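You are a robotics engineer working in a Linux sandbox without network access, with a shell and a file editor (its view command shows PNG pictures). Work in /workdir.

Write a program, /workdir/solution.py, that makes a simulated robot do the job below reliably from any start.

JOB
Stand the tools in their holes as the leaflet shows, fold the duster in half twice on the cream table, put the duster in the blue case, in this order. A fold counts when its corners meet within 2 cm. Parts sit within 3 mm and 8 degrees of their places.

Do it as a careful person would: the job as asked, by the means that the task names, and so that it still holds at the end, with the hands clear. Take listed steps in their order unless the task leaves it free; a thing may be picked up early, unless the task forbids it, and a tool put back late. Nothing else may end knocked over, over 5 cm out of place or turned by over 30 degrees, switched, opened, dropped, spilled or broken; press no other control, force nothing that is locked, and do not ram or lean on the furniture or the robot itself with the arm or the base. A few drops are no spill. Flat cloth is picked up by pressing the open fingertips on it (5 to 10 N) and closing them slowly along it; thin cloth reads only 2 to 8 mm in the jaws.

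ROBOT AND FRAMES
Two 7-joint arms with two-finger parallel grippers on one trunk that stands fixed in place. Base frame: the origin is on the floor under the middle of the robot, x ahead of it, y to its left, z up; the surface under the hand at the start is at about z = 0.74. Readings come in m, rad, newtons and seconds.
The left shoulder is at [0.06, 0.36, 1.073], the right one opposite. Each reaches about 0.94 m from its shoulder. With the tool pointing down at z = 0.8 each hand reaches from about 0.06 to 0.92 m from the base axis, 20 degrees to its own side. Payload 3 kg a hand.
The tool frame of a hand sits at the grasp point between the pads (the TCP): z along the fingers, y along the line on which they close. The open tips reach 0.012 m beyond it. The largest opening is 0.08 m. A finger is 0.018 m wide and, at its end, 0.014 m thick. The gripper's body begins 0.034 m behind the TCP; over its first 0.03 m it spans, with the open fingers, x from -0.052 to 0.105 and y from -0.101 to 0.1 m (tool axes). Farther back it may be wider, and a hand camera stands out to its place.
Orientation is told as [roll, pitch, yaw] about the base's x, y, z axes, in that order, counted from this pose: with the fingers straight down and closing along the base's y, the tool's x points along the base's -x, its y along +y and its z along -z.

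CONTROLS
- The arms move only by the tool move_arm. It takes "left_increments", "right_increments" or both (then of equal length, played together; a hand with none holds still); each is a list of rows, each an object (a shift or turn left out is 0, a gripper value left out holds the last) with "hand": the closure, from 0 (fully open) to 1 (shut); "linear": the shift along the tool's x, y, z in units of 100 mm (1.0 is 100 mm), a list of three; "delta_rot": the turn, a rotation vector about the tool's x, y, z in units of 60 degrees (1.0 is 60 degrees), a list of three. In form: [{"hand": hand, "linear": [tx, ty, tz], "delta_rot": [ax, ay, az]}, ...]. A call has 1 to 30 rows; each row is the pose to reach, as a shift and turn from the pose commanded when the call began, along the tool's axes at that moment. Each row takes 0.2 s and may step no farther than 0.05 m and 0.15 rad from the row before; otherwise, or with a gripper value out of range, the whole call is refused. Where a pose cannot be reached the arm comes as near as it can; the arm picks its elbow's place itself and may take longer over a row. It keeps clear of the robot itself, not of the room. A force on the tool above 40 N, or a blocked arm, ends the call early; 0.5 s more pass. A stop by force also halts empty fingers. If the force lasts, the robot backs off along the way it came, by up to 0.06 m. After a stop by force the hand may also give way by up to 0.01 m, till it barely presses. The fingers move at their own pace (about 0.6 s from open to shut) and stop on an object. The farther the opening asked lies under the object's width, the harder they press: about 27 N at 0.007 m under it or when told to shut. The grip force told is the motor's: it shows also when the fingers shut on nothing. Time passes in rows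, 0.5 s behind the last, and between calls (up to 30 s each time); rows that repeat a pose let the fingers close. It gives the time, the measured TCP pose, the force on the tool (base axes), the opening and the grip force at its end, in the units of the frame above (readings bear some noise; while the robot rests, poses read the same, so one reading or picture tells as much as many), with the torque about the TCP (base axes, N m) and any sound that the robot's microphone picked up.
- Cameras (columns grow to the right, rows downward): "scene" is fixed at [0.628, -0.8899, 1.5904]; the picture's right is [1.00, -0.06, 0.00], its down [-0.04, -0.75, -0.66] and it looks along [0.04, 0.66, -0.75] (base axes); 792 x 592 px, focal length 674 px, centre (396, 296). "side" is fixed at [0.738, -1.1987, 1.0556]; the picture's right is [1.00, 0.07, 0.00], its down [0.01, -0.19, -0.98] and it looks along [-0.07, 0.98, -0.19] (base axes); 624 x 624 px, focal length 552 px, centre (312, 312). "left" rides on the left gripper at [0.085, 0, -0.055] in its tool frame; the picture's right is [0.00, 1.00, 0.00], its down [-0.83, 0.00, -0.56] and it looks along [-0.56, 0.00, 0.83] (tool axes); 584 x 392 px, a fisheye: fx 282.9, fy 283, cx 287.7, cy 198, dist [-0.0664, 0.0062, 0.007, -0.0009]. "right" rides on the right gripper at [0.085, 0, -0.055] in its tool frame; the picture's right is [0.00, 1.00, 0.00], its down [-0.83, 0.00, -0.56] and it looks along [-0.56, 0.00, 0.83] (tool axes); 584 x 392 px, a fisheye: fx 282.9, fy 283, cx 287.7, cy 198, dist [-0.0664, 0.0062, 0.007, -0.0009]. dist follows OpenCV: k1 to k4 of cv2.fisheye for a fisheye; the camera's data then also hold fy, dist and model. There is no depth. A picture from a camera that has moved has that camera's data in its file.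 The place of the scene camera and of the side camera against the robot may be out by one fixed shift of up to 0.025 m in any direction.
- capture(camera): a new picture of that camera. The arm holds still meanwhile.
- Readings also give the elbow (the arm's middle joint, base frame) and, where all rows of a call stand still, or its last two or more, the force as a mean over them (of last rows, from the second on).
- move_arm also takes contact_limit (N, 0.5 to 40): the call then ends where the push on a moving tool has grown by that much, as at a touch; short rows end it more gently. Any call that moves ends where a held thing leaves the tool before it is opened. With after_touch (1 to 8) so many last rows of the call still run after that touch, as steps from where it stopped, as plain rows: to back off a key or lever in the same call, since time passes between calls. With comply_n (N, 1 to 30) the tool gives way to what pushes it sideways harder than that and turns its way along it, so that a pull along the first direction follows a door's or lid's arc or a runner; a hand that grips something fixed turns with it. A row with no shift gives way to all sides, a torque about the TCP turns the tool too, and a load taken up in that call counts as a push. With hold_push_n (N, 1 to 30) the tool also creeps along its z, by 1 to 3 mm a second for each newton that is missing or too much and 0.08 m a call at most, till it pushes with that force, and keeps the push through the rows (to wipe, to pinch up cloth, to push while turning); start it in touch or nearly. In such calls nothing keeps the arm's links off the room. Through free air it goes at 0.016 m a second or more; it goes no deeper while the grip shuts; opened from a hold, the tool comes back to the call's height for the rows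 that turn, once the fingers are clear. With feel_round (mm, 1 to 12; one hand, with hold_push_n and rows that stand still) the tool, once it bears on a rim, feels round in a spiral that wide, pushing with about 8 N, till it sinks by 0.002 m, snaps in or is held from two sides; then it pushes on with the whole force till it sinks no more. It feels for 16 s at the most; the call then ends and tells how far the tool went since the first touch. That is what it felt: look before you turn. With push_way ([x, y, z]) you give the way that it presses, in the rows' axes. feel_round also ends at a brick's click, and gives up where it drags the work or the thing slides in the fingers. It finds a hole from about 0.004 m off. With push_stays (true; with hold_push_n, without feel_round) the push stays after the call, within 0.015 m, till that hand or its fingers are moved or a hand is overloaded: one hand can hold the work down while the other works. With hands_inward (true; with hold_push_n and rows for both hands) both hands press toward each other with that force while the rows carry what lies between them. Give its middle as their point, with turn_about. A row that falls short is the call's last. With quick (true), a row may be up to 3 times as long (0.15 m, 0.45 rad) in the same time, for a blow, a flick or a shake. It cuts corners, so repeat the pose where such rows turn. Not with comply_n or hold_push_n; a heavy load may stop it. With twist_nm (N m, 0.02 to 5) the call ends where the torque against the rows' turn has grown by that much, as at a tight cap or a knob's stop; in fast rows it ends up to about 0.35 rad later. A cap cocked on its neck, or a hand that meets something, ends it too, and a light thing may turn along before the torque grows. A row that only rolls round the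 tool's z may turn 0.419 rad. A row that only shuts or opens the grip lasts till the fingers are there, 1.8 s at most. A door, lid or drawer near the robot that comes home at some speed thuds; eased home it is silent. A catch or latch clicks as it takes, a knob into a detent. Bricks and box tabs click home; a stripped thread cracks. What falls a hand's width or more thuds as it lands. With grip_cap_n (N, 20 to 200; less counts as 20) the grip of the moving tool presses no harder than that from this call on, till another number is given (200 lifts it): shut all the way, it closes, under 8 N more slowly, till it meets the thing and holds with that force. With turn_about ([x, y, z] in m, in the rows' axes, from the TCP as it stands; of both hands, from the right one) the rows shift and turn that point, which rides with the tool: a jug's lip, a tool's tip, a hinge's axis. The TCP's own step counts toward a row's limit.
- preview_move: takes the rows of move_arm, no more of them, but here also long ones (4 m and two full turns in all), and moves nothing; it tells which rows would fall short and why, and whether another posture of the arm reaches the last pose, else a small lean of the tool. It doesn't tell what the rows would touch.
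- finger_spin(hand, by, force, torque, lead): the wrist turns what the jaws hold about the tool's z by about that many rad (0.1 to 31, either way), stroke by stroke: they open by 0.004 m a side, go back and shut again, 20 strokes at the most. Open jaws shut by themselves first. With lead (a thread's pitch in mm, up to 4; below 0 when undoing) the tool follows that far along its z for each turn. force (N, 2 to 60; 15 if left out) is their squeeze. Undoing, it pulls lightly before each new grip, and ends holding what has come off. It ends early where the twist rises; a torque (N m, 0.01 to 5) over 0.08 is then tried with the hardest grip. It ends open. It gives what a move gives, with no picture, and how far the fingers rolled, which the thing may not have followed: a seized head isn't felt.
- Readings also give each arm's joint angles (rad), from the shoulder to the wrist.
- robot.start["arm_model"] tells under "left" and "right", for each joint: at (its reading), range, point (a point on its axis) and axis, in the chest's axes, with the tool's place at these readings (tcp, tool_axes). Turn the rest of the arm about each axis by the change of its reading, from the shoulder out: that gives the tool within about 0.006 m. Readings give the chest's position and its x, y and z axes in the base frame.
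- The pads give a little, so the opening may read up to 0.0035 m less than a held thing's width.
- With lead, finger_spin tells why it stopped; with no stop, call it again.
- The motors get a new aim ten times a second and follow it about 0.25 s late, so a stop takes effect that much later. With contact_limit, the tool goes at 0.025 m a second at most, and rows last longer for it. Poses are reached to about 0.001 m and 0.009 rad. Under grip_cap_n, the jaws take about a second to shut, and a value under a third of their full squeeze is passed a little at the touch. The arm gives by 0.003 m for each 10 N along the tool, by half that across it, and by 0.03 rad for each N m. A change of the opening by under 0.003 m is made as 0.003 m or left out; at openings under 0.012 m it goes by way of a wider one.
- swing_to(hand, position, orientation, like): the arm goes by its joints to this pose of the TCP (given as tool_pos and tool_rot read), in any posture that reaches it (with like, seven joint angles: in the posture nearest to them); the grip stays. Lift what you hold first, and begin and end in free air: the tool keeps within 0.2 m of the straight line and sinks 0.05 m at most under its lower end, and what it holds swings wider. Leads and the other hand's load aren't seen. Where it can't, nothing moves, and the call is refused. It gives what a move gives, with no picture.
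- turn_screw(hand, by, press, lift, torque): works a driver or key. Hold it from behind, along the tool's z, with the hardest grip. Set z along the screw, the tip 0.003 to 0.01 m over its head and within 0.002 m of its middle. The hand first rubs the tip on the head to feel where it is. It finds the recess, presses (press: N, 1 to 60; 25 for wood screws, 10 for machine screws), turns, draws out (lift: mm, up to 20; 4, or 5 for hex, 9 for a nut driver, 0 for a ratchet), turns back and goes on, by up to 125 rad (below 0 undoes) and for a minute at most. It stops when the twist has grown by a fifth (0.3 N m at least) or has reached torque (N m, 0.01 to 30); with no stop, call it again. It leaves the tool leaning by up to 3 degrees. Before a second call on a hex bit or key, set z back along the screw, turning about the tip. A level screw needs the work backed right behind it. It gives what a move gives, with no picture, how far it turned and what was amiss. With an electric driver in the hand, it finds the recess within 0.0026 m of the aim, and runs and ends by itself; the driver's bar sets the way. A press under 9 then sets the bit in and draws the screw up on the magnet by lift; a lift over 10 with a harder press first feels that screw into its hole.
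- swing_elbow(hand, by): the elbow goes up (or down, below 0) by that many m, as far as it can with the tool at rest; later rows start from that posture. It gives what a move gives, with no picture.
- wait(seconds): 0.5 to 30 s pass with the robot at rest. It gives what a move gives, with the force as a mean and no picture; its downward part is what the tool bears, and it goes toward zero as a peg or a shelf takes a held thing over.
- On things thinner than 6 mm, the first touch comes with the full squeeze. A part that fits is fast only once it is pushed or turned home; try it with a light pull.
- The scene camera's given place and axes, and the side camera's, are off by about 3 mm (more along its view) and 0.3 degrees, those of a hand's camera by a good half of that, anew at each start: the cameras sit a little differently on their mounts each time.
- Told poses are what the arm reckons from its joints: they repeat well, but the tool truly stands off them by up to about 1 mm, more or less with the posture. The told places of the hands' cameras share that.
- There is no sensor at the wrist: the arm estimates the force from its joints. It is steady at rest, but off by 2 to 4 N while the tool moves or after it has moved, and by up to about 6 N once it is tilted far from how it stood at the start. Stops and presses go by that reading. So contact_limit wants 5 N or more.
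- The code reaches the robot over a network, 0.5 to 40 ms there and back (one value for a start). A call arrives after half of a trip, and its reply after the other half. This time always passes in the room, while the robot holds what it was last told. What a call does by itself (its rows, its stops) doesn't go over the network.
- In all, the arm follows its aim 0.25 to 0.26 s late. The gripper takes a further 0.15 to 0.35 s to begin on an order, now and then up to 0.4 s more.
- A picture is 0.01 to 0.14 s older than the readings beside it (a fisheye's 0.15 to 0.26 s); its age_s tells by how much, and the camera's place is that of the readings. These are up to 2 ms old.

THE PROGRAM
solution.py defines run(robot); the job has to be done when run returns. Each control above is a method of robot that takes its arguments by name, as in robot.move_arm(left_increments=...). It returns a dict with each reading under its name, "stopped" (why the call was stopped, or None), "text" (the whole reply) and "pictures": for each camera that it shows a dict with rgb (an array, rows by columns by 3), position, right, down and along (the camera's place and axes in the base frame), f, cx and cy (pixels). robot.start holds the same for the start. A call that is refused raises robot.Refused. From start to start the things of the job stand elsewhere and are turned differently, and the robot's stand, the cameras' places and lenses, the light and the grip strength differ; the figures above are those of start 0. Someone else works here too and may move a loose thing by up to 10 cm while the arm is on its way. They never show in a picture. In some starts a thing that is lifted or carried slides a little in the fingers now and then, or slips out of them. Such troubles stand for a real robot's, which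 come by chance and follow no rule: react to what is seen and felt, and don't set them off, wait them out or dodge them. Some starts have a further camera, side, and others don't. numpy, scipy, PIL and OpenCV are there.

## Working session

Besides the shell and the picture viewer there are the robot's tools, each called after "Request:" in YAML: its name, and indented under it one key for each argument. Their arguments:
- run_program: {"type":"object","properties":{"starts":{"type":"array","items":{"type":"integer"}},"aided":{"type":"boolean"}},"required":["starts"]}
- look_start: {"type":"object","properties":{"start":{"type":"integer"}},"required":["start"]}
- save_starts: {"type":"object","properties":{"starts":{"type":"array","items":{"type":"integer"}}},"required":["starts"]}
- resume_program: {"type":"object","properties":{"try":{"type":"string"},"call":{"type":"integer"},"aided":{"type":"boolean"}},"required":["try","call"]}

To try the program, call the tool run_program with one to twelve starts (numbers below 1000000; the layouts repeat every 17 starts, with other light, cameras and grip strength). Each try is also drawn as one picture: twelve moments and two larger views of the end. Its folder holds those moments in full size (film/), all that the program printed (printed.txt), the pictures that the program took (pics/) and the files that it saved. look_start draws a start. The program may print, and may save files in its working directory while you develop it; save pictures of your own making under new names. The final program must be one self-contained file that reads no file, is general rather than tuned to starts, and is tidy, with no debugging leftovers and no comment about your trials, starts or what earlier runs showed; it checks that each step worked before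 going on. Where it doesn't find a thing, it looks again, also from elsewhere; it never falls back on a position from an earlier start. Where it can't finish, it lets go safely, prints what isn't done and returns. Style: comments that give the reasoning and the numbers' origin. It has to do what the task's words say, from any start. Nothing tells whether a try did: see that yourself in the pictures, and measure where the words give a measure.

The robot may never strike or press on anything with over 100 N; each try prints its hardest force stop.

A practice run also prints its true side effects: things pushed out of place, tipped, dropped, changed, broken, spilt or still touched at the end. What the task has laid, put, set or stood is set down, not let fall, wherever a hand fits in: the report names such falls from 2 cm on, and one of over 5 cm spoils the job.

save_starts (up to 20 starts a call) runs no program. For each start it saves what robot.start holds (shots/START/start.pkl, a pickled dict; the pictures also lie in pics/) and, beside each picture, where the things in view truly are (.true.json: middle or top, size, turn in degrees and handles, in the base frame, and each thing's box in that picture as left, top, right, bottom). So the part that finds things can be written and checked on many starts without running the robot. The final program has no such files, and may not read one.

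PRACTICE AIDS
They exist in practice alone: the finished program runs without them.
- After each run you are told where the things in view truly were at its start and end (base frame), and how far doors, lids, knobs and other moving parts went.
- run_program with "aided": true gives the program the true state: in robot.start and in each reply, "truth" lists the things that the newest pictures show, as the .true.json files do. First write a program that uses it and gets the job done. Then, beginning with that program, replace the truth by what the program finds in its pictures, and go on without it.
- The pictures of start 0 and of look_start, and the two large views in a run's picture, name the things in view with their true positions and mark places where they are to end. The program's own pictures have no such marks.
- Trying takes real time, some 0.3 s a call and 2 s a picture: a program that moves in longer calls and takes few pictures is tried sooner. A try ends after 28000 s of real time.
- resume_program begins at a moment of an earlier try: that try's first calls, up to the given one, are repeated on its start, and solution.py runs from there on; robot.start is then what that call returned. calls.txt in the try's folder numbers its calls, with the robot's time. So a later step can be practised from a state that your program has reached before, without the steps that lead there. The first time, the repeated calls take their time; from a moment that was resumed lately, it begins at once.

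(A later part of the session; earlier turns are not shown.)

View /workdir/v/a.png

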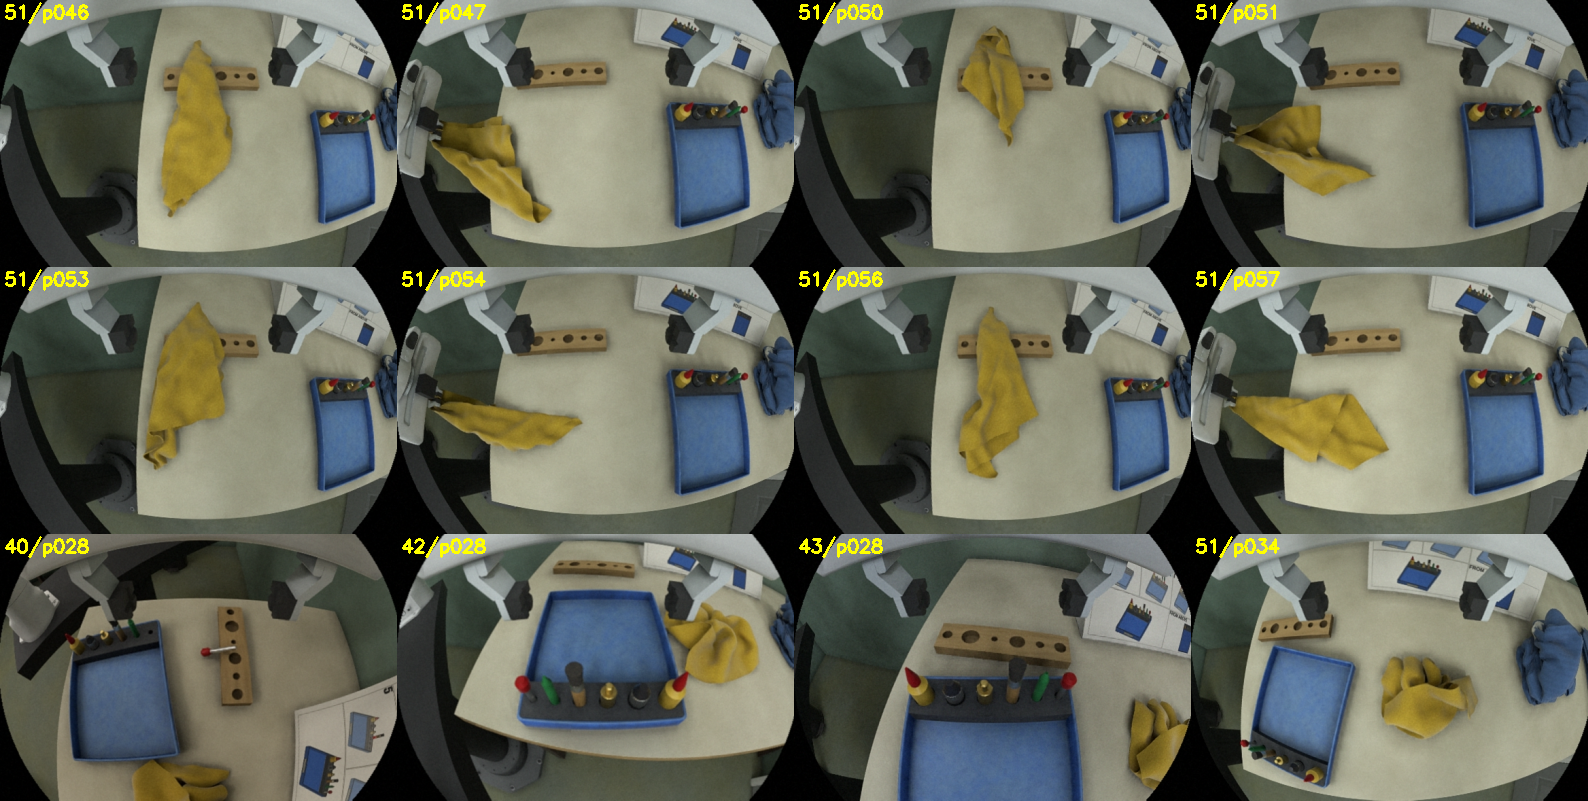

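```bash
cd /workdir; ls; wc -l src/*.py dev/*.py; cat build.sh; cat dev/state.py; cat rs.py; cat lg.sh
```

```text
build.sh
dev
dv.py
ed.py
geo.py
ik.py
lay.py
lg.sh
looks.py
mont.py
pics
pv.py
rs.py
runs
shots
show.sh
snaps.py
solution.py
src
start0
tr.py
v
zoom.py
  261 src/10_motion.py
  110 src/20_view.py
  104 src/25_table.py
  269 src/30_things.py
  121 src/40_bench.py
  238 src/50_tools.py
   77 src/60_case.py
  225 src/70_duster.py
   93 dev/base0.py
   84 dev/base1.py
   21 dev/c1.py
   33 dev/d1.py
   20 dev/e1.py
   23 dev/e2.py
   37 dev/e3.py
   28 dev/e4.py
   11 dev/e5.py
   18 dev/e6.py
    3 dev/m1.py
   15 dev/m2.py
   11 dev/m3.py
    8 dev/m4.py
   17 dev/state.py
 1827 total
#!/bin/bash
# build.sh [dev main]  -> solution.py (with #DEV lines)
cd /workdir; if [ -n "$1" ]; then cat $(ls src/*.py | grep -v 90_) dev/state.py $1; else cat src/*.py; fi > solution.py; python -c "import ast;ast.parse(open('solution.py').read())"

STATE=None
def mark(b,tag,home=None):
    c=lambda x:x and [float(x.centre[0]),float(x.centre[1]),float(x.yaw)]
    t=lambda x:[float(x.corner[0]),float(x.corner[1]),float(x.yaw)]
    b.right.wait(0.5)
    log('STATE',tag,repr(dict(time=float(b.right.time),table=t(b.table),leaflet=b.leaflet and t(b.leaflet.frame),case=c(b.case),home=c(home),mount=b.mount['right'].round(5).tolist(),
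        tint={k:None if v is None else [float(x) for x in v] for k,v in b.tint.items()})))
def start(robot):
    b=Bench(robot)
    if STATE:
        S=STATE;b.table=Table(S['table'][:2],S['table'][2]);b.leaflet=S['leaflet'] and Leaflet(S['leaflet'][:2],S['leaflet'][2]);b.case=Case(*S['case'])
        b.mount['right']=np.array(S['mount']);b.tint={k:None if v is None else np.array(v,np.float32) for k,v in S['tint'].items()}
        D=DusterStep(b)
        if S['home']: D.home=Case(*S['home'])
        return b,D,S['tag']
    v=b.survey();b.find_case(v);b.calibrate();ToolStep(b).run();D=DusterStep(b);mark(b,'tools',D.home);return b,D,'tools'
"""rs.py TRY TAG MAIN [n]: builds solution.py to resume at the n-th STATE TAG of TRY; prints the call"""
import sys,re,os
tr,tag,main=sys.argv[1:4];n=int(sys.argv[4]) if len(sys.argv)>4 else 0
S=eval([l.split(' ',2)[2] for l in open(f'runs/{tr}/log.txt') if l.startswith(f'STATE {tag} ')][n]);S['tag']=tag
os.system(f'./build.sh {main}');s=open('solution.py').read().replace('STATE=None','STATE='+repr(S));open('solution.py','w').write(s)
print([l[:60] for l in open(f'runs/{tr}/calls.txt') if 'wait' in l and any(abs(float(x)-S['time'])<0.06 for x in re.findall(r'\d+\.\d+',l[:40]))],S['time'])
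#!/bin/bash
# lg.sh RUN START [width]: the log after the tools
awk '/^STATE tools/{f=1;next} f||!h' h=$(grep -c '^STATE tools' runs/$1_start$2/log.txt) runs/$1_start$2/log.txt | grep -v -E '^STATE|^case fit' | sed -E 's/ +/ /g; s/stopped in row [0-9]+ \([a-z]+ hand\): //; s/; the commanded.*//; s/time: [0-9.]+$//; /^(left|right)_/d' | cut -c1-${3:-200}
```

```bash
cd /workdir; cat src/10_motion.py; cat src/20_view.py
```

```text
import pickle  #DEV
import itertools

import cv2
import numpy as np
from scipy import ndimage, optimize
from scipy.spatial.transform import Rotation

_log = open('log.txt', 'w')  #DEV
np.set_printoptions(precision=4, suppress=True, linewidth=200)  #DEV
def log(*a): _log.write(' '.join(str(x) for x in a) + '\n'); _log.flush()  #DEV

# ----------------------------------------------------------------------------
# Geometry. Lengths are in m, angles in degrees, points in the base frame.
# ----------------------------------------------------------------------------

UP = np.array([0.0, 0.0, 1.0])
TABLE_Z = 0.74                                  # from the task
TOOL_DOWN = np.diag([-1.0, 1.0, -1.0])          # the tool's axes at [0, 0, 0]
SHOULDER = {'left': np.array([0.06, 0.36, 1.073]),
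            'right': np.array([0.06, -0.36, 1.073])}
HAND_CAMERA = np.array([0.085, 0.0, -0.055])    # in the tool frame
MAX_OPENING = 0.08
TIP = 0.012                                     # fingertips beyond the TCP


class Setback(Exception):
    """A step did not work; the caller looks again and repeats it."""


def unit(v):
    v = np.asarray(v, float)
    return v / max(np.linalg.norm(v), 1e-12)


def at(p, z):
    """The point over or under p at height z."""
    return np.array([p[0], p[1], z])


def level(v):
    return at(v, 0.0)


def span(a, b):
    """Distance seen from above."""
    return float(np.hypot(a[0] - b[0], a[1] - b[1]))


def heading(angle):
    return np.array([np.cos(np.radians(angle)), np.sin(np.radians(angle)), 0.0])


def azimuth(v):
    return float(np.degrees(np.arctan2(v[1], v[0])))


def wrap(angle, about=0.0, period=360.0):
    return (angle - about + period / 2) % period - period / 2 + about


def turn(axis, angle):
    return Rotation.from_rotvec(np.asarray(axis, float) * np.radians(angle)).as_matrix()


def angle_between(A, B):
    return float(np.degrees(Rotation.from_matrix(A.T @ B).magnitude()))


def pose(yaw, lean=0.0, roll=0.0):
    """Fingers down with the camera looking towards yaw; then leant so that they point
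    that way (about the line on which they close), and rolled so that they point to the left."""
    return turn(heading(yaw), roll) @ turn(heading(yaw - 90), lean) @ turn(UP, yaw) @ TOOL_DOWN


def split(R):
    """The inverse of pose: the lean as a rotation vector in degrees, and the yaw."""
    axis = np.cross(-UP, R[:, 2])
    lean = np.degrees(np.arctan2(np.linalg.norm(axis), -R[2, 2]))
    upright = turn(unit(axis), -lean) @ R
    return unit(axis) * lean, azimuth(-upright[:, 0])


# ----------------------------------------------------------------------------
# Moving the arms
# ----------------------------------------------------------------------------

class Arm:
    """One arm. Moves are planned from the measured pose, so that what a stop or
    a push has left between the commanded and the true pose does not add up."""

    def __init__(self, robot, side):
        self.robot, self.side, self.shoulder = robot, side, SHOULDER[side]
        self.mirror = 1 if side == 'right' else -1      # the left arm is the right one's mirror image
        self.other = None

    def read(self, reply):
        side = self.side
        self.p = np.array(reply[side + '_tool_pos'])
        self.R = Rotation.from_euler('xyz', reply[side + '_tool_rot']).as_matrix() @ TOOL_DOWN
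        self.width = reply[side + '_width']
        self.force = np.array(reply[side + '_ft_force'])
        self.joints = np.array(reply[side + '_joint angles'])
        self.stopped = reply['stopped']
        self.text = reply['text']
        self.time = reply['time']  #DEV
        self.elbow = np.array(reply[side + '_elbow'])  #DEV

    def note(self, reply):
        self.read(reply)
        self.other.read(reply)

    def bearing(self, p):
        return azimuth(np.asarray(p) - self.shoulder)

    def wrist_turn(self, yaw, p):
        """The yaw against the arm's own direction. By arm_model the last joint
        allows -119 to 209 degrees of it; the angle is wrapped in the gap."""
        return wrap(self.mirror * (yaw - self.bearing(p)), 45.0)

    def yaw_free(self, yaw, p):
        return -100.0 <= self.wrist_turn(yaw, p) <= 190.0

    def stretch(self, p, R):
        """The wrist's distance from the shoulder. By arm_model the wrist lies 0.207 m
        behind the TCP and 0.088 m beside it, and the elbow allows 0.212 to 0.719 m."""
        d = np.asarray(p) - 0.207 * R[:, 2] - self.shoulder
        along = d @ R[:, 2]
        return np.hypot(along, np.linalg.norm(d - along * R[:, 2]) - 0.088)

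    def reaches(self, p, R):
        return 0.23 < self.stretch(p, R) < 0.704      # with some reserve at both ends

    def leant(self, p, R):
        """R, leant away from the shoulder or towards it as little as it takes to reach p."""
        axis = np.cross(heading(self.bearing(p)), UP) * (1 if self.stretch(p, R) > 0.5 else -1)
        for lean in range(61):
            if self.reaches(p, turn(axis, lean) @ R):
                break
        return turn(axis, lean) @ R

    def leg(self, start, goal, step, count=1):
        """Rows (place, axes, opening) from one pose to the next. Lean and yaw are
        blended apart, so the wrist never turns through the gap in its range."""
        (p0, R0), (p1, R1, opening) = start[:2], goal
        p1 = p0 if p1 is None else np.asarray(p1, float)
        R1 = R0 if R1 is None else R1
        (lean0, yaw0), (lean1, yaw1) = split(R0), split(R1)
        spin = wrap(yaw1 - yaw0)
        if abs(spin) > 20:
            spin = (self.mirror * (self.wrist_turn(yaw1, p1) - self.wrist_turn(yaw0, p0))
                    + wrap(self.bearing(p1) - self.bearing(p0)))
        # A row may turn by 8.6 degrees and shift by 0.05 m at most.
        count = max(count, int(np.ceil(np.linalg.norm(p1 - p0) / step)),
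                    int(np.ceil((abs(spin) + np.linalg.norm(lean1 - lean0)) / 8.0)))
        rows = []
        for s in np.arange(1, count + 1) / count:
            lean = Rotation.from_rotvec(lean0 + s * (lean1 - lean0), degrees=True).as_matrix()
            rows.append((p0 + s * (p1 - p0), lean @ pose(yaw0 + s * spin), opening))
        return rows

    def plan(self, goals, step):
        rows = [(self.p, self.R)]
        for goal in goals:
            rows += self.leg(rows[-1], goal[:3], step, goal[3])
        return rows[1:]

    def increments(self, rows, start):
        p0, R0 = start[:2]
        out = []
        for p, R, opening in rows:
            row = {'linear': (R0.T @ (p - p0) / 0.1).tolist(),
                   'delta_rot': (Rotation.from_matrix(R0.T @ R).as_rotvec(degrees=True) / 60).tolist()}
            if opening is not None:
                row['hand'] = float(np.clip(1 - opening / MAX_OPENING, 0, 1))
            out.append(row)
        return out

    def go(self, *goals, step=0.045, **options):
        """Through the goals in turn (see to); a Setback unless the last is reached."""
        if not play({self: self.plan(goals, step)}, **options):
            raise Setback(f'the {self.side} arm did not get where it should')

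    def attempt(self, *goals, step=0.045, **options):
        """The same for moves that may end at a touch: True if they ran through."""
        return play({self: self.plan(goals, step)}, **options)

    def swing(self, p, R):
        """By the joints, into the plain posture with the elbow up."""
        like = [np.radians(self.mirror * self.bearing(p)), 0.3, 0, 2.2, 0, 0.7,
                -np.radians(self.wrist_turn(split(R)[1], p))]
        angles = Rotation.from_matrix(R @ TOOL_DOWN).as_euler('xyz')
        try:
            self.note(self.robot.swing_to(hand=self.side, position=[float(x) for x in p],
                                          orientation=[float(x) for x in angles],
                                          like=[float(x) for x in like]))
        except self.robot.Refused as refusal:
            raise Setback(f'the {self.side} arm cannot swing: {refusal}')
        log(f'[{self.time:.0f}] swing', self.side, self.p, self.joints, self.stopped)  #DEV

    def raise_elbow(self):
        """The arm picks its elbow's place itself and lets it sag to the side over time."""
        try:
            self.note(self.robot.swing_elbow(hand=self.side, by=0.3))
        except self.robot.Refused:
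            pass    # it is as high as it gets

    def wait(self, seconds):
        self.note(self.robot.wait(seconds=seconds))

    def picture(self):
        """A hand camera's picture is up to 0.26 s old, so the arm settles first."""
        self.wait(0.5)
        reply = self.robot.capture(camera=self.side)
        dev_note(self, reply)  #DEV
        return reply['pictures'][self.side]


def to(p=None, R=None, opening=None, rows=1):
    """A goal: place, axes and opening (None keeps each), in at least so many rows."""
    return p, R, opening, rows


def play(plans, **options):
    """Sends rows of one or both arms, 30 to a call. True if all were reached."""
    arms = list(plans)
    count = len(plans[arms[0]])
    starts = {arm: (arm.p, arm.R) for arm in arms}
    for first in range(0, count, 30):
        parts = {arm: plans[arm][first:first + 30] for arm in arms}
        rows = {arm.side + '_increments': arm.increments(parts[arm], starts[arm]) for arm in arms}
        try:
            arms[0].note(arms[0].robot.move_arm(**rows, **options))
        except arms[0].robot.Refused as refusal:
            raise Setback(f'a move was refused: {refusal}')
        starts = {arm: parts[arm][-1] for arm in arms}
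        for arm in arms:
            off = np.linalg.norm(arm.p - starts[arm][0])
            short = off > 0.012 or angle_between(arm.R, starts[arm][1]) > 6
            if (short and not options) or (arm.stopped and 'contact_limit' not in options): log(f'[{arm.time:.0f}] !', arm.side, 'p', arm.p, 'off', arm.p - starts[arm][0], 'ang %.1f' % angle_between(arm.R, starts[arm][1]), 'q', arm.joints, 'F', arm.force, arm.text[:260] if not arm.stopped else arm.stopped[:160])  #DEV
            if arm.stopped or (short and 'hold_push_n' not in options):
                return False
    return True


def together(goals, step=0.045, **options):
    """Both arms through their goals, leg by leg in step. True if all were reached."""
    plans = {arm: [(arm.p, arm.R)] for arm in goals}
    for legs in zip(*goals.values()):
        legs = dict(zip(goals, legs))
        count = max(len(arm.leg(plans[arm][-1], g[:3], step, g[3])) for arm, g in legs.items())
        for arm, g in legs.items():
            plans[arm] += arm.leg(plans[arm][-1], g[:3], step, count)
    return play({arm: rows[1:] for arm, rows in plans.items()}, **options)


TRUTH = {}  #DEV
def dev_note(arm, reply):  #DEV
    T = {t['name']: t for t in reply.get('truth', [])}; TRUTH.update(T)  #DEV
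    dev_note.n = getattr(dev_note, 'n', 0) + 1  #DEV
    pickle.dump((reply['pictures'][arm.side], T, arm.p, arm.R), open('p%03d.pkl' % dev_note.n, 'wb'))  #DEV


# ----------------------------------------------------------------------------
# Pictures
# ----------------------------------------------------------------------------

# Colours as measured in hand-camera pictures: ln(red/green) and ln(blue/green)
# against the table's, which cancels cast and shading, and ln(brightness) against
# the table's. Each is (lowest, highest, softness of these bounds).
ANY = (-9, 9, 1)
COLOURS = {
    'table': ((-0.03, 0.04, 0.02), (-0.07, 0.06, 0.03), (-0.7, 9, 0.1)),
    'paper': ((-0.03, 0.0, 0.015), (0.065, 0.11, 0.015), (-0.35, 9, 0.1)),
    'yellow': ((0.06, 0.32, 0.04), (-3, -0.56, 0.07), ANY),
    'brass': ((0.07, 0.27, 0.04), (-0.85, -0.44, 0.06), (-1.1, 9, 0.2)),
    'wood': ((0.19, 0.32, 0.03), (-0.6, -0.33, 0.05), ANY),
    'block': ((0.11, 0.2, 0.02), (-0.36, -0.2, 0.04), (-0.9, 9, 0.2)),
    'steel': ((-0.03, 0.16, 0.04), (-0.3, 0.03, 0.06), (-1.0, 9, 0.2)),
    'dark': ((-0.06, 0.08, 0.04), (-0.08, 0.16, 0.06), (-2.2, -1.1, 0.15)),
    'red': ((0.7, 9, 0.15), (-0.6, 0.5, 0.1), ANY),
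    'green': ((-9, -0.55, 0.12), (-1.2, -0.25, 0.1), ANY),
    'blue': ((-1.2, -0.2, 0.04), (0.33, 9, 0.05), ANY),
    'foam': ((-0.13, 0.02, 0.03), (0.08, 0.26, 0.04), (-9, -0.6, 0.12)),
}


class View:
    """A picture of a hand's camera (a fisheye), with the camera's place."""

    def __init__(self, picture, opening=MAX_OPENING, mount=np.zeros(6), tint=None):
        self.picture = picture
        self.rgb = picture['rgb'].astype(np.float32)
        self.correct(mount)
        self.clear = self._clear_of_hand(opening)
        smooth = cv2.GaussianBlur(self.rgb, (0, 0), 0.7) + 4    # the 4 tames grain in the dark
        self.ln = np.log(smooth)
        ratio, brightness = self.ln[..., [0, 2]] - self.ln[..., [1]], smooth.mean(-1)
        clear = self.clear > 0
        if tint is None:    # in a view from high up most of what is bright is the table
            tint = np.median(ratio[clear & (brightness > 0.7 * np.percentile(brightness[clear], 95))], 0)
        self.tint, ratio = tint, ratio - tint
        # The exposure changes from picture to picture; the table is the yardstick.
        table = clear & (abs(ratio[..., 0]) < 0.04) & (abs(ratio[..., 1]) < 0.08)
        white = np.percentile(brightness[table], 80) if table.sum() > 1500 else 0
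        white = max(white, np.percentile(brightness[clear], 80))
        self.features = ratio[..., 0], ratio[..., 1], np.log(brightness / white)
        self._maps = {}

    def _clear_of_hand(self, opening):
        """1 where neither the fingers, the palm nor the lens's black rim show."""
        rows, columns = self.rgb.shape[:2]
        ray = self.ray(np.dstack(np.meshgrid(np.arange(columns), np.arange(rows)))) @ self.axes
        tilt = np.radians(34)   # the camera looks this far from the tool's z towards the fingers
        inward = ray[..., 1] * np.cos(tilt) + ray[..., 2] * np.sin(tilt)
        ahead = ray[..., 2] * np.cos(tilt) - ray[..., 1] * np.sin(tilt)
        hidden = ray[..., 2] < np.cos(np.radians(60))
        for face in (0.011, 0.0, -0.011):
            length = (HAND_CAMERA[0] - face) / np.maximum(inward, 1e-6)
            out, z = abs(length * ray[..., 0]) - opening / 2, HAND_CAMERA[2] + length * ahead
            hidden |= (z < TIP + 0.003) & (out > -0.004) & (out < 0.02 + 0.7 * (TIP - z))
        return (~hidden & (z > -0.023)).astype(np.float32)

    def colour(self, name):
        """Per pixel, from 0 to 1, how well it fits one of COLOURS."""
        if name not in self._maps:
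            beyond = sum((np.maximum(np.maximum(low - f, f - high), 0) / soft) ** 2
                         for f, (low, high, soft) in zip(self.features, COLOURS[name]))
            self._maps[name] = (np.exp(-beyond / 2) * self.clear).astype(np.float32)
        return self._maps[name]

    def correct(self, mount):
        """Applies the mount's error: a shift (m) and a turn (rad) in the camera's axes."""
        axes = np.array([self.picture[k] for k in ('right', 'down', 'along')], float).T
        self.position = np.asarray(self.picture['position'], float) + axes @ mount[:3]
        self.axes = axes @ Rotation.from_rotvec(mount[3:]).as_matrix()

    def _bend(self, angle):
        k, a2 = self.picture['dist'], angle * angle
        return angle * (1 + a2 * (k[0] + a2 * (k[1] + a2 * (k[2] + a2 * k[3]))))

    def pixel(self, points):
        c = self.picture
        d = (np.asarray(points, float) - self.position) @ self.axes
        r = np.hypot(d[..., 0], d[..., 1]) + 1e-12
        scale = self._bend(np.minimum(np.arctan2(r, d[..., 2]), 1.4)) / r
        return np.stack([c['cx'] + c['f'] * scale * d[..., 0],
                         c['cy'] + c['fy'] * scale * d[..., 1]], -1)

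    def ray(self, pixels):
        c = self.picture
        xy = (np.asarray(pixels, float) - [c['cx'], c['cy']]) / [c['f'], c['fy']]
        r = np.linalg.norm(xy, axis=-1, keepdims=True) + 1e-12
        table = np.linspace(0, 1.4, 200)
        angle = np.interp(r, self._bend(table), table)
        return np.concatenate([xy / r * np.sin(angle), np.cos(angle)], -1) @ self.axes.T

    def on_plane(self, pixels, z):
        ray = self.ray(pixels)
        return self.position + ray * ((z - self.position[2]) / ray[..., 2])[..., None]

    def sample(self, image, pixels):
        """Bilinear values of an image of the picture's size, 0 outside it."""
        flat = np.asarray(pixels, np.float32).reshape(-1, 2)
        rows = np.resize(flat, (-(-len(flat) // 1024), 1024, 2))    # remap limits a side's length
        values = cv2.remap(image, rows, None, cv2.INTER_LINEAR)
        return values.reshape(-1, *image.shape[2:])[:len(flat)].reshape(
            np.shape(pixels)[:-1] + image.shape[2:])

    def read(self, image, points):
        return self.sample(image, self.pixel(points))
```

```bash
cd /workdir; cat src/25_table.py src/30_things.py
```

```text
# ----------------------------------------------------------------------------
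# The table
# ----------------------------------------------------------------------------

class Table:
    """A frame at the table's corner nearest the robot, where both arms reach:
    u runs along the front edge (on the right arm's side), v along the near end."""

    def __init__(self, corner, yaw):
        self.corner, self.yaw = level(corner), yaw
        self.U, self.V = heading(yaw), heading(yaw + 90)

    def point(self, u, v, z=TABLE_Z):
        u, v = np.asarray(u, float)[..., None], np.asarray(v, float)[..., None]
        return self.corner + u * self.U + v * self.V + z * UP

    def uv(self, p):
        return (np.asarray(p, float)[..., :2] - self.corner[:2]) @ np.array([self.U[:2], self.V[:2]]).T

    def grid(self, u_range, v_range, step, z=TABLE_Z):
        return self.point(*np.meshgrid(np.arange(*u_range, step), np.arange(*v_range, step), indexing='ij'), z)


def largest_patch(mask):
    labels, count = ndimage.label(mask)
    return labels == 1 + np.argmax(np.bincount(labels.ravel())[1:]) if count else np.zeros_like(mask, bool)


def find_table(view):
    """The two edges that meet nearest the robot, roughly; None if they do not show."""
    places = Table([0, 0], 0).grid((0, 1.2), (-0.9, 0.6), 0.005)
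    # The floor has much the same hue, but at most 0.7 of the brightness.
    top = (view.read(view.colour('table'), places) > 0.8) & (view.read(view.features[2], places) > -0.3)
    top = ndimage.binary_opening(top)
    if top.sum() < 3000:
        return None
    bins, best = np.arange(-1.5, 1.5, 0.004), (0.0, None)
    for yaw in np.arange(-89.0, 0.0):
        # With the true yaw, the count of the top's points jumps at each of the edges.
        counts = [np.histogram(c, bins)[0].astype(float) for c in Table([0, 0], yaw).uv(places[top]).T]
        rises = [ndimage.gaussian_filter1d(c, 1.5, order=1) * (np.cumsum(c) < 0.08 * c.sum()) for c in counts]
        score = rises[0].max() * rises[1].max()
        if score > best[0]:
            best = score, Table(Table([0, 0], yaw).point(*(bins[r.argmax()] + 0.002 for r in rises)), yaw)
    return best[1]


def fit_table(views, table):
    """The same edges to a millimetre, where the top's colour ends; None if they do not show."""
    across, along = np.arange(-0.02, 0.02, 0.0005), np.arange(0.03, 0.5, 0.005)
    edges = [], []
    for view in views:
        shade = view.features[2] + 3 * np.minimum(view.features[0], 0)  # the floor is darker and greener
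        for k, edge in enumerate(edges):
            places = table.point(*np.meshgrid(across, along)[::1 - 2 * k])
            rise = ndimage.gaussian_filter1d(view.read(shade, places), 2, axis=1, order=1)
            peak = rise.argmax(1)
            inner = places[np.arange(len(peak)), np.minimum(peak + 10, len(across) - 1)]
            good = (view.read(view.colour('table'), inner) > 0.5) & (view.read(view.clear, places).min(1) > 0.9)
            edge.extend(places[np.arange(len(peak)), peak][good & (rise.max(1) > 0.015)])
    if min(len(edge) for edge in edges) < 12:
        return None

    def misfit(x):
        return np.concatenate([Table(x, x[2]).uv(edge)[:, k] for k, edge in enumerate(edges)]) * 1000

    x = optimize.least_squares(misfit, [*table.corner[:2], table.yaw], loss='cauchy', x_scale=[0.001, 0.001, 0.3]).x
    return Table(x, x[2]) if np.median(abs(misfit(x))) < 2 else None


class Leaflet:
    """A board 0.42 m wide that slants back by 27 degrees to a height of 0.265 m.
    x runs along its foot from the end near the robot, y back from that foot."""
    SLANT = np.radians(27)

    def __init__(self, corner, yaw):
        self.frame = Table(corner, yaw)

    def distance(self, points):
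        x, y = np.moveaxis(self.frame.uv(points), -1, 0)
        z = points[..., 2] - TABLE_Z
        return np.max([-x, x - 0.42, z * np.sin(self.SLANT) - y * np.cos(self.SLANT), z - 0.265], axis=0)


def find_leaflet(views, table):
    """By its white margin along the foot and up the near end; None if it does not show."""
    along, up = np.arange(0.02, 0.3, 0.03), np.arange(0.02, 0.2, 0.02)
    corners = table.grid((0.1, 0.5), (0.25, 0.55), 0.004, 0.0).reshape(-1, 1, 3)
    best = (0.6, None)
    for yaw in table.yaw + np.arange(-16, 17, 2):
        frame, score = Table([0, 0], yaw), 0
        for inward in (0.005, -0.005):
            x, height = np.r_[along, inward + 0 * up], np.r_[inward + 0 * along, up]
            points = corners + frame.point(x, height * np.tan(Leaflet.SLANT)) + height[:, None] * UP
            pixels = [view.pixel(points) for view in views]
            paper = sum(view.sample(view.colour('paper'), px) for view, px in zip(views, pixels))
            seen = sum(view.sample(view.clear, px) for view, px in zip(views, pixels))
            score = score + np.sign(inward) * (paper / np.maximum(seen, 1)).mean(1)
        if score.max() > best[0]:
            best = score.max(), Leaflet(corners[score.argmax(), 0], yaw)
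    log('leaflet', best[0], best[1] and (table.uv(best[1].frame.corner), best[1].frame.yaw))  #DEV
    return best[1]


# ----------------------------------------------------------------------------
# The case and the tools
# ----------------------------------------------------------------------------

# The case, measured in pictures: x runs along its foam strip from the widest
# hole to the narrowest, y from the plain end wall towards the strip.
CASE_HALF = (0.096, 0.120)
RIM_Z, FLOOR_Z = TABLE_Z + 0.026, TABLE_Z + 0.004
STRIP_FROM = 0.069
INSIDE_Y = -0.023                               # middle of the free floor
HOLE_Y, HOLE_FLOOR_Z = 0.093, TABLE_Z + 0.006
HOLE_X = np.array([-0.0757, -0.0386, -0.0054, 0.0247, 0.0518, 0.0778])
HOLE_RADIUS = np.array([0.0124, 0.0104, 0.0082, 0.0068, 0.0054, 0.0038])


class Case:
    def __init__(self, x, y, yaw):
        self.centre, self.yaw = np.array([x, y, 0.0]), yaw

    def point(self, x, y, z=RIM_Z):
        x, y = np.asarray(x, float)[..., None], np.asarray(y, float)[..., None]
        return self.centre + x * heading(self.yaw) + y * heading(self.yaw + 90) + z * UP

    def holes(self):
        return self.point(HOLE_X, HOLE_Y)

    def seat(self, tool):
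        """The foot of the tool when it stands in its hole."""
        return self.point(HOLE_X[tool.hole], HOLE_Y, HOLE_FLOOR_Z)

    def standing(self):
        return [(tool, self.seat(tool)) for tool in TOOLS]


def find_case(view, places, yaws):
    """The case among the places (a grid, rows by columns by 3) and yaws, and its score
    from 0 to 1: blue rim and floor, a dark strip, and nothing of these round it."""
    x, y = (m.ravel() for m in np.meshgrid(np.arange(-0.108, 0.109, 0.008), np.arange(-0.132, 0.133, 0.008)))
    outside = (abs(x) > CASE_HALF[0]) | (abs(y) > CASE_HALF[1])
    strip = ~outside & (y > STRIP_FROM)
    floor = ~outside & ~strip
    blue, foam, duster = (view.read(view.colour(c), at(places[0, 0], RIM_Z) + places - places[0, 0])
                          for c in ('blue', 'foam', 'yellow'))
    steps = np.array([places[1, 0] - places[0, 0], places[0, 1] - places[0, 0]])[:, :2]
    half = int(0.175 / np.linalg.norm(steps[0])) + 1
    best = (-9.0, None)
    for yaw in yaws:
        cells = np.round(Case(0, 0, yaw).point(x, y)[:, :2] @ np.linalg.inv(steps)).astype(int) + half
        score = 0
        for image, part, weight in ((blue + 0.7 * duster, floor, 0.5), (foam, strip, 0.5), (blue + foam, outside, -0.5)):
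            kernel = np.zeros((2 * half + 1,) * 2, np.float32)
            np.add.at(kernel, tuple(cells[part].T), weight / part.sum())
            score = score + cv2.filter2D(image, -1, kernel, borderType=cv2.BORDER_CONSTANT)
        k = np.unravel_index(score.argmax(), score.shape)
        if score[k] > best[0]:
            best = float(score[k]), Case(*places[k][:2], yaw)
    return best[::-1]


def fit_case(view, case):
    """The case's place to a millimetre, by its outer edge in a view from over its middle."""
    along = np.linspace(-0.85, 0.85, 30)
    sides = [(along * CASE_HALF[0], s * CASE_HALF[1] + 0 * along, 0, s) for s in (-1, 1)]
    sides += [(s * CASE_HALF[0] + 0 * along, along * CASE_HALF[1], s, 0) for s in (-1, 1)]
    part = np.maximum(view.colour('blue'), view.colour('foam'))
    blueness = cv2.GaussianBlur(np.clip(view.features[1] - view.features[0], 0, 0.5), (0, 0), 0.7)

    def contrast(x, image, width):
        c = Case(*x)
        return np.array([np.mean(view.read(image, c.point(px - width * nx, py - width * ny))
                                 - view.read(image, c.point(px + width * nx, py + width * ny)))
                         for px, py, nx, ny in sides])

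    x = np.array([*case.centre[:2], case.yaw])
    for image, widths in ((part, (0.003, 0.008, 0.016)), (blueness, (0.001, 0.002))):
        start = x + np.vstack([np.zeros(3), np.diag([widths[1], widths[1], 300 * widths[1]])])
        x = optimize.minimize(lambda x: -sum(contrast(x, image, w).sum() for w in widths), x, method='Nelder-Mead',
                              options={'initial_simplex': start, 'xatol': 0.0002, 'fatol': 0.001}).x
    return Case(*x), float(np.sort(contrast(x, part, 0.004))[1:].mean())


def ring(count):
    a = np.arange(count) * 2 * np.pi / count
    return np.stack([np.cos(a), np.sin(a), 0 * a], -1)


def square_grid(half, step):
    steps = np.arange(-round(half / step), round(half / step) + 1) * step
    return np.stack(np.meshgrid(steps, steps, [0.0]), -1).reshape(-1, 3)


def find_holes(view, case, which, reach=0.008):
    """Middles of the empty holes that show within reach of their places on case.
    They are searched for as a row, so that none is taken for its neighbour."""
    shade = cv2.GaussianBlur(np.log(view.rgb.mean(-1) + 6), (0, 0), 0.6)
    outward, shifts = ring(32), square_grid(reach, 0.0007)

    def darkness(middles, radius):
        rim = middles[..., None, :]
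        step = (view.read(shade, rim + outward * (radius + 0.001))
                - view.read(shade, rim + outward * (radius - 0.001)))
        return np.clip(step, -0.25, 0.25).mean(-1)      # a hole is 0.3 to 1 darker in ln

    middle, best = case.holes()[which].mean(0), (-1.0, None)
    for twist in (0, -1.5, 1.5, -3, 3):
        holes = middle + (case.holes() - middle) @ turn(UP, twist).T
        score = sum(darkness(holes[k] + shifts, HOLE_RADIUS[k]) for k in which)
        if score.max() > best[0]:
            best = score.max(), holes + shifts[score.argmax()]
    found = {}
    for k in which:
        near = best[1][k] + square_grid(0.0015, 0.0003)
        score = darkness(near, HOLE_RADIUS[k])
        if score.max() < 0.17:
            continue
        # The steepest rise along each spoke lies on the rim; a circle is fitted to these.
        spoke = HOLE_RADIUS[k] + np.arange(-0.002, 0.002, 0.0001)
        guess = near[score > score.max() - 0.01].mean(0)
        profile = view.read(shade, guess + outward[:, None] * spoke[:, None])
        rim = spoke[ndimage.gaussian_filter1d(profile, 3, axis=1, order=1).argmax(1)]
        fit = optimize.least_squares(lambda c: (outward[:, :2] @ c[:2] + c[2] - rim) * 1000,
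                                     [0, 0, HOLE_RADIUS[k]], loss='cauchy', f_scale=0.2).x
        found[k] = guess + level(fit)
    return found


def calibrate(sightings, case):
    """The hand camera's mounting error and the case's place, from the holes as
    seen with the hand turned different ways: sightings are (view, holes found)."""
    seen = [(view, list(holes), view.pixel(list(holes.values()))) for view, holes in sightings]

    def misfit(x):
        holes, out = Case(*x[6:]).holes(), [x[:3] / 0.002, x[3:6] / 0.003]  # spreads from the task
        for view, which, pixels in seen:
            view.correct(x[:6])
            out.append((view.pixel(holes[which]) - pixels).ravel() / 0.4)
        return np.concatenate(out)

    x = optimize.least_squares(misfit, [0] * 6 + [*case.centre[:2], case.yaw],
                               x_scale=[0.001] * 8 + [0.3], loss='soft_l1').x
    log('mount', np.round(x[:3] * 1000, 1), np.round(np.degrees(x[3:6]), 2), 'rms %.2f' % np.std(misfit(x)[6:] * .4), [len(s[1]) for s in seen])  #DEV
    return x[:6], Case(*x[6:])


class Tool:
    """A turned part. bands: (colour, height, radius, height, radius) in mm from the foot.
    grips: heights of the TCP over the foot (mm) at which the pads lie on straight sides."""

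    def __init__(self, name, hole, grips, bands):
        self.name, self.hole, self.grips = name, hole, np.array(grips) / 1000
        self.height = bands[-1][3] / 1000
        self.z = np.arange(0.00025, self.height, 0.0005)
        band = np.searchsorted([b[3] / 1000 for b in bands], self.z)
        self.r = np.array([np.interp(z * 1000, bands[k][1::2], bands[k][2::2]) / 1000
                           for z, k in zip(self.z, band)])
        self.colour = np.array([bands[k][0] for k in band])
        self.opening = 2 * self.r.max() + 0.012     # 6 mm of play a side while the fingers pass it

    def width_at(self, rise):
        """What the pads meet: they reach from 12 mm below the TCP to 5 mm above it."""
        return 2 * self.r[(self.z > rise - TIP) & (self.z < rise + 0.005)].max(initial=0.0)


# In the leaflet's order, which fills the holes from the widest to the narrowest.
# The shapes are measured in close pictures.
TOOLS = [
    Tool('oiler', 0, (45, 48), [('yellow', 0, 11.5, 44, 11.5), ('yellow', 44, 11.5, 49.5, 5.5),
                                ('red', 49.5, 5.5, 57, 5.5), ('red', 57, 5.5, 76, 1)]),
    Tool('drill chuck', 1, (27, 31, 35, 40, 45), [('dark', 0, 9.4, 23, 9.4), ('steel', 23, 9.6, 41.5, 9.6),
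                                                  ('dark', 41.5, 9.3, 52, 3)]),
    Tool('brass arbor', 2, (27, 31, 35, 40, 45), [('brass', 0, 7.5, 41, 7.5), ('brass', 41, 3.5, 54, 3.5)]),
    Tool('chip brush', 3, (51, 56, 61), [('wood', 0, 6, 52, 6), ('steel', 52, 6.2, 64, 6.2),
                                         ('dark', 64, 5.7, 82, 7.2)]),
    Tool('marking crayon', 4, (40, 45, 50, 56), [('green', 0, 4.7, 60, 4.7), ('green', 60, 4.7, 70, 1.5)]),
    Tool('tommy bar', 5, (35, 39, 58), [('steel', 0, 3.2, 49, 3.2), ('red', 49, 5.5, 55, 7),
                                        ('red', 55, 7, 61, 7), ('red', 61, 7, 64, 4.5)]),
]
BLOCK_Z, BLOCK_FLOOR_Z = TABLE_Z + 0.018, TABLE_Z + 0.006   # the wooden block: top, floor of its holes


def cross_section(view, points, axes):
    """At points on a tool's axis: the unit vectors towards the camera and sideways, both
    square to the axis, and the tangent of the angle between the axis and the line of sight."""
    sight = view.position - points
    along = (sight * axes).sum(-1, keepdims=True)
    toward = sight - along * axes
    distance = np.linalg.norm(toward, axis=-1, keepdims=True) + 1e-9
    return toward / distance, np.cross(toward / distance, axes), (distance / (abs(along) + 1e-9))[..., 0]


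def likeness(views, tool, feet, axes=UP, every=0.004, margin=0.004, lowest=0.024):
    """For each of the feet (n by 3), from 0 to 1, how well the views show the tool there:
    its bands' colours down its middle, and others beside it. The lowest part is left
    out, since it may stand in a hole."""
    picks = np.searchsorted(tool.z, np.arange(tool.height - 0.002, lowest, -every))[::-1]
    z, r, colours = tool.z[picks], tool.r[picks], tool.colour[picks]
    # A band shows only in a view so slanting that nothing above it overhangs it.
    overhang = np.array([np.max((tool.r[k:] - tool.r[k]) / (tool.z[k:] - tool.z[k] + 1e-4)) for k in picks])
    # Steel mirrors what is round it and wood looks like the block, so they count for little.
    weight = np.where(np.isin(colours, ('steel', 'wood')), 0.15, 1.0)
    total, seen = np.zeros(len(feet)), np.zeros(len(feet))
    for view in views:
        toward, aside, slant = cross_section(view, feet + tool.height / 2 * axes, axes)
        for k in range(len(picks)):
            middle, fits = feet + z[k] * axes, view.colour(colours[k])
            front = view.pixel(middle + 0.8 * r[k] * toward)
            beside = [view.read(fits, middle + s * (tool.r.max() + margin) * aside) for s in (-1, 1)]
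            w = weight[k] * view.sample(view.clear, front) * (slant > overhang[k])
            total += w * view.sample(fits, front) * (1 - 0.5 * sum(beside) * weight[k])
            seen += w
    # A place that hardly shows in the views is not to score well on a few pixels.
    return total / np.maximum(seen, 0.6 * len(views) * weight.sum())


def outline_fit(views, tool, feet, axes=UP, lowest=0.014):
    """For each of the feet, how sharply the colour changes across the tool's two sides."""
    picks = np.arange(np.searchsorted(tool.z, lowest), len(tool.z), 3)
    middles = feet[:, None] + tool.z[picks, None] * np.reshape(axes, (-1, 1, 3))
    total = np.zeros(len(feet))
    for view in views:
        aside = cross_section(view, feet + tool.height / 2 * axes, axes)[1][:, None]
        for side in (-aside, aside):
            inner, outer = (view.pixel(middles + (tool.r[picks, None] + d) * side) for d in (-0.0008, 0.0008))
            change = np.linalg.norm(view.sample(view.ln, inner) - view.sample(view.ln, outer), axis=-1)
            total += (np.minimum(change, 0.8) * view.sample(view.clear, outer)).mean(1)
    return total / (2 * len(views))


def shows_seated(view, tool, seat):
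    """From 0 to 1, how well the part just over the strip, where every tool is light
    against the dark foam, shows the tool's colour."""
    picks = np.flatnonzero((tool.z > 0.027) & (tool.z < 0.039))
    middles = seat + square_grid(0.003, 0.001)[:, None] + tool.z[picks, None] * UP
    front = middles + 0.8 * tool.r[picks, None] * cross_section(view, middles, UP)[0]
    return float(view.read(view.colour(tool.colour[picks[0]]), front).mean(1).max())


def pin_down(views, tool, near):
    """The foot of the tool that stands near that place, from close views of two sides."""
    def best(feet):
        return feet[(outline_fit(views, tool, feet) + 0.5 * likeness(views, tool, feet, UP, 0.002, 0.002)).argmax()]

    foot = best(at(near, TABLE_Z + 0.003) + square_grid(0.015, 0.001))
    around = at(foot, BLOCK_Z) + (tool.r[0] + 0.005) * ring(24)
    in_block = sum(view.read(view.colour('block') - view.colour('table'), around).sum() for view in views) > 0
    return best(at(foot, BLOCK_FLOOR_Z if in_block else TABLE_Z) + square_grid(0.003, 0.00025))


def find_tools(views, tools, places, ruled_out):
    """{tool: foot} for those of the tools that stand on one of the places (n by 3), but not
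    at a (tool, place) of ruled_out. The surest is placed first and keeps the others off."""
    feet = places * [1, 1, 0] + (TABLE_Z + 0.003) * UP
    scores = {tool: likeness(views, tool, feet) for tool in tools}
    for tool, place in ruled_out:
        if tool in scores:
            scores[tool][np.linalg.norm((feet - place)[:, :2], axis=1) < 0.012] *= 0.7
    found = {}
    while scores:
        tool = max(scores, key=lambda t: scores[t].max())
        score = scores.pop(tool)
        log('  coarse', tool.name, feet[score.argmax()], '%.2f' % score.max(), 'next %.2f' % score[np.linalg.norm(feet - feet[score.argmax()], axis=1) > .02].max())  #DEV
        if score.max() < 0.4:
            break
        found[tool] = feet[score.argmax()]
        for other in scores.values():
            other[np.linalg.norm(feet - found[tool], axis=1) < 0.018] = 0
    return found
```

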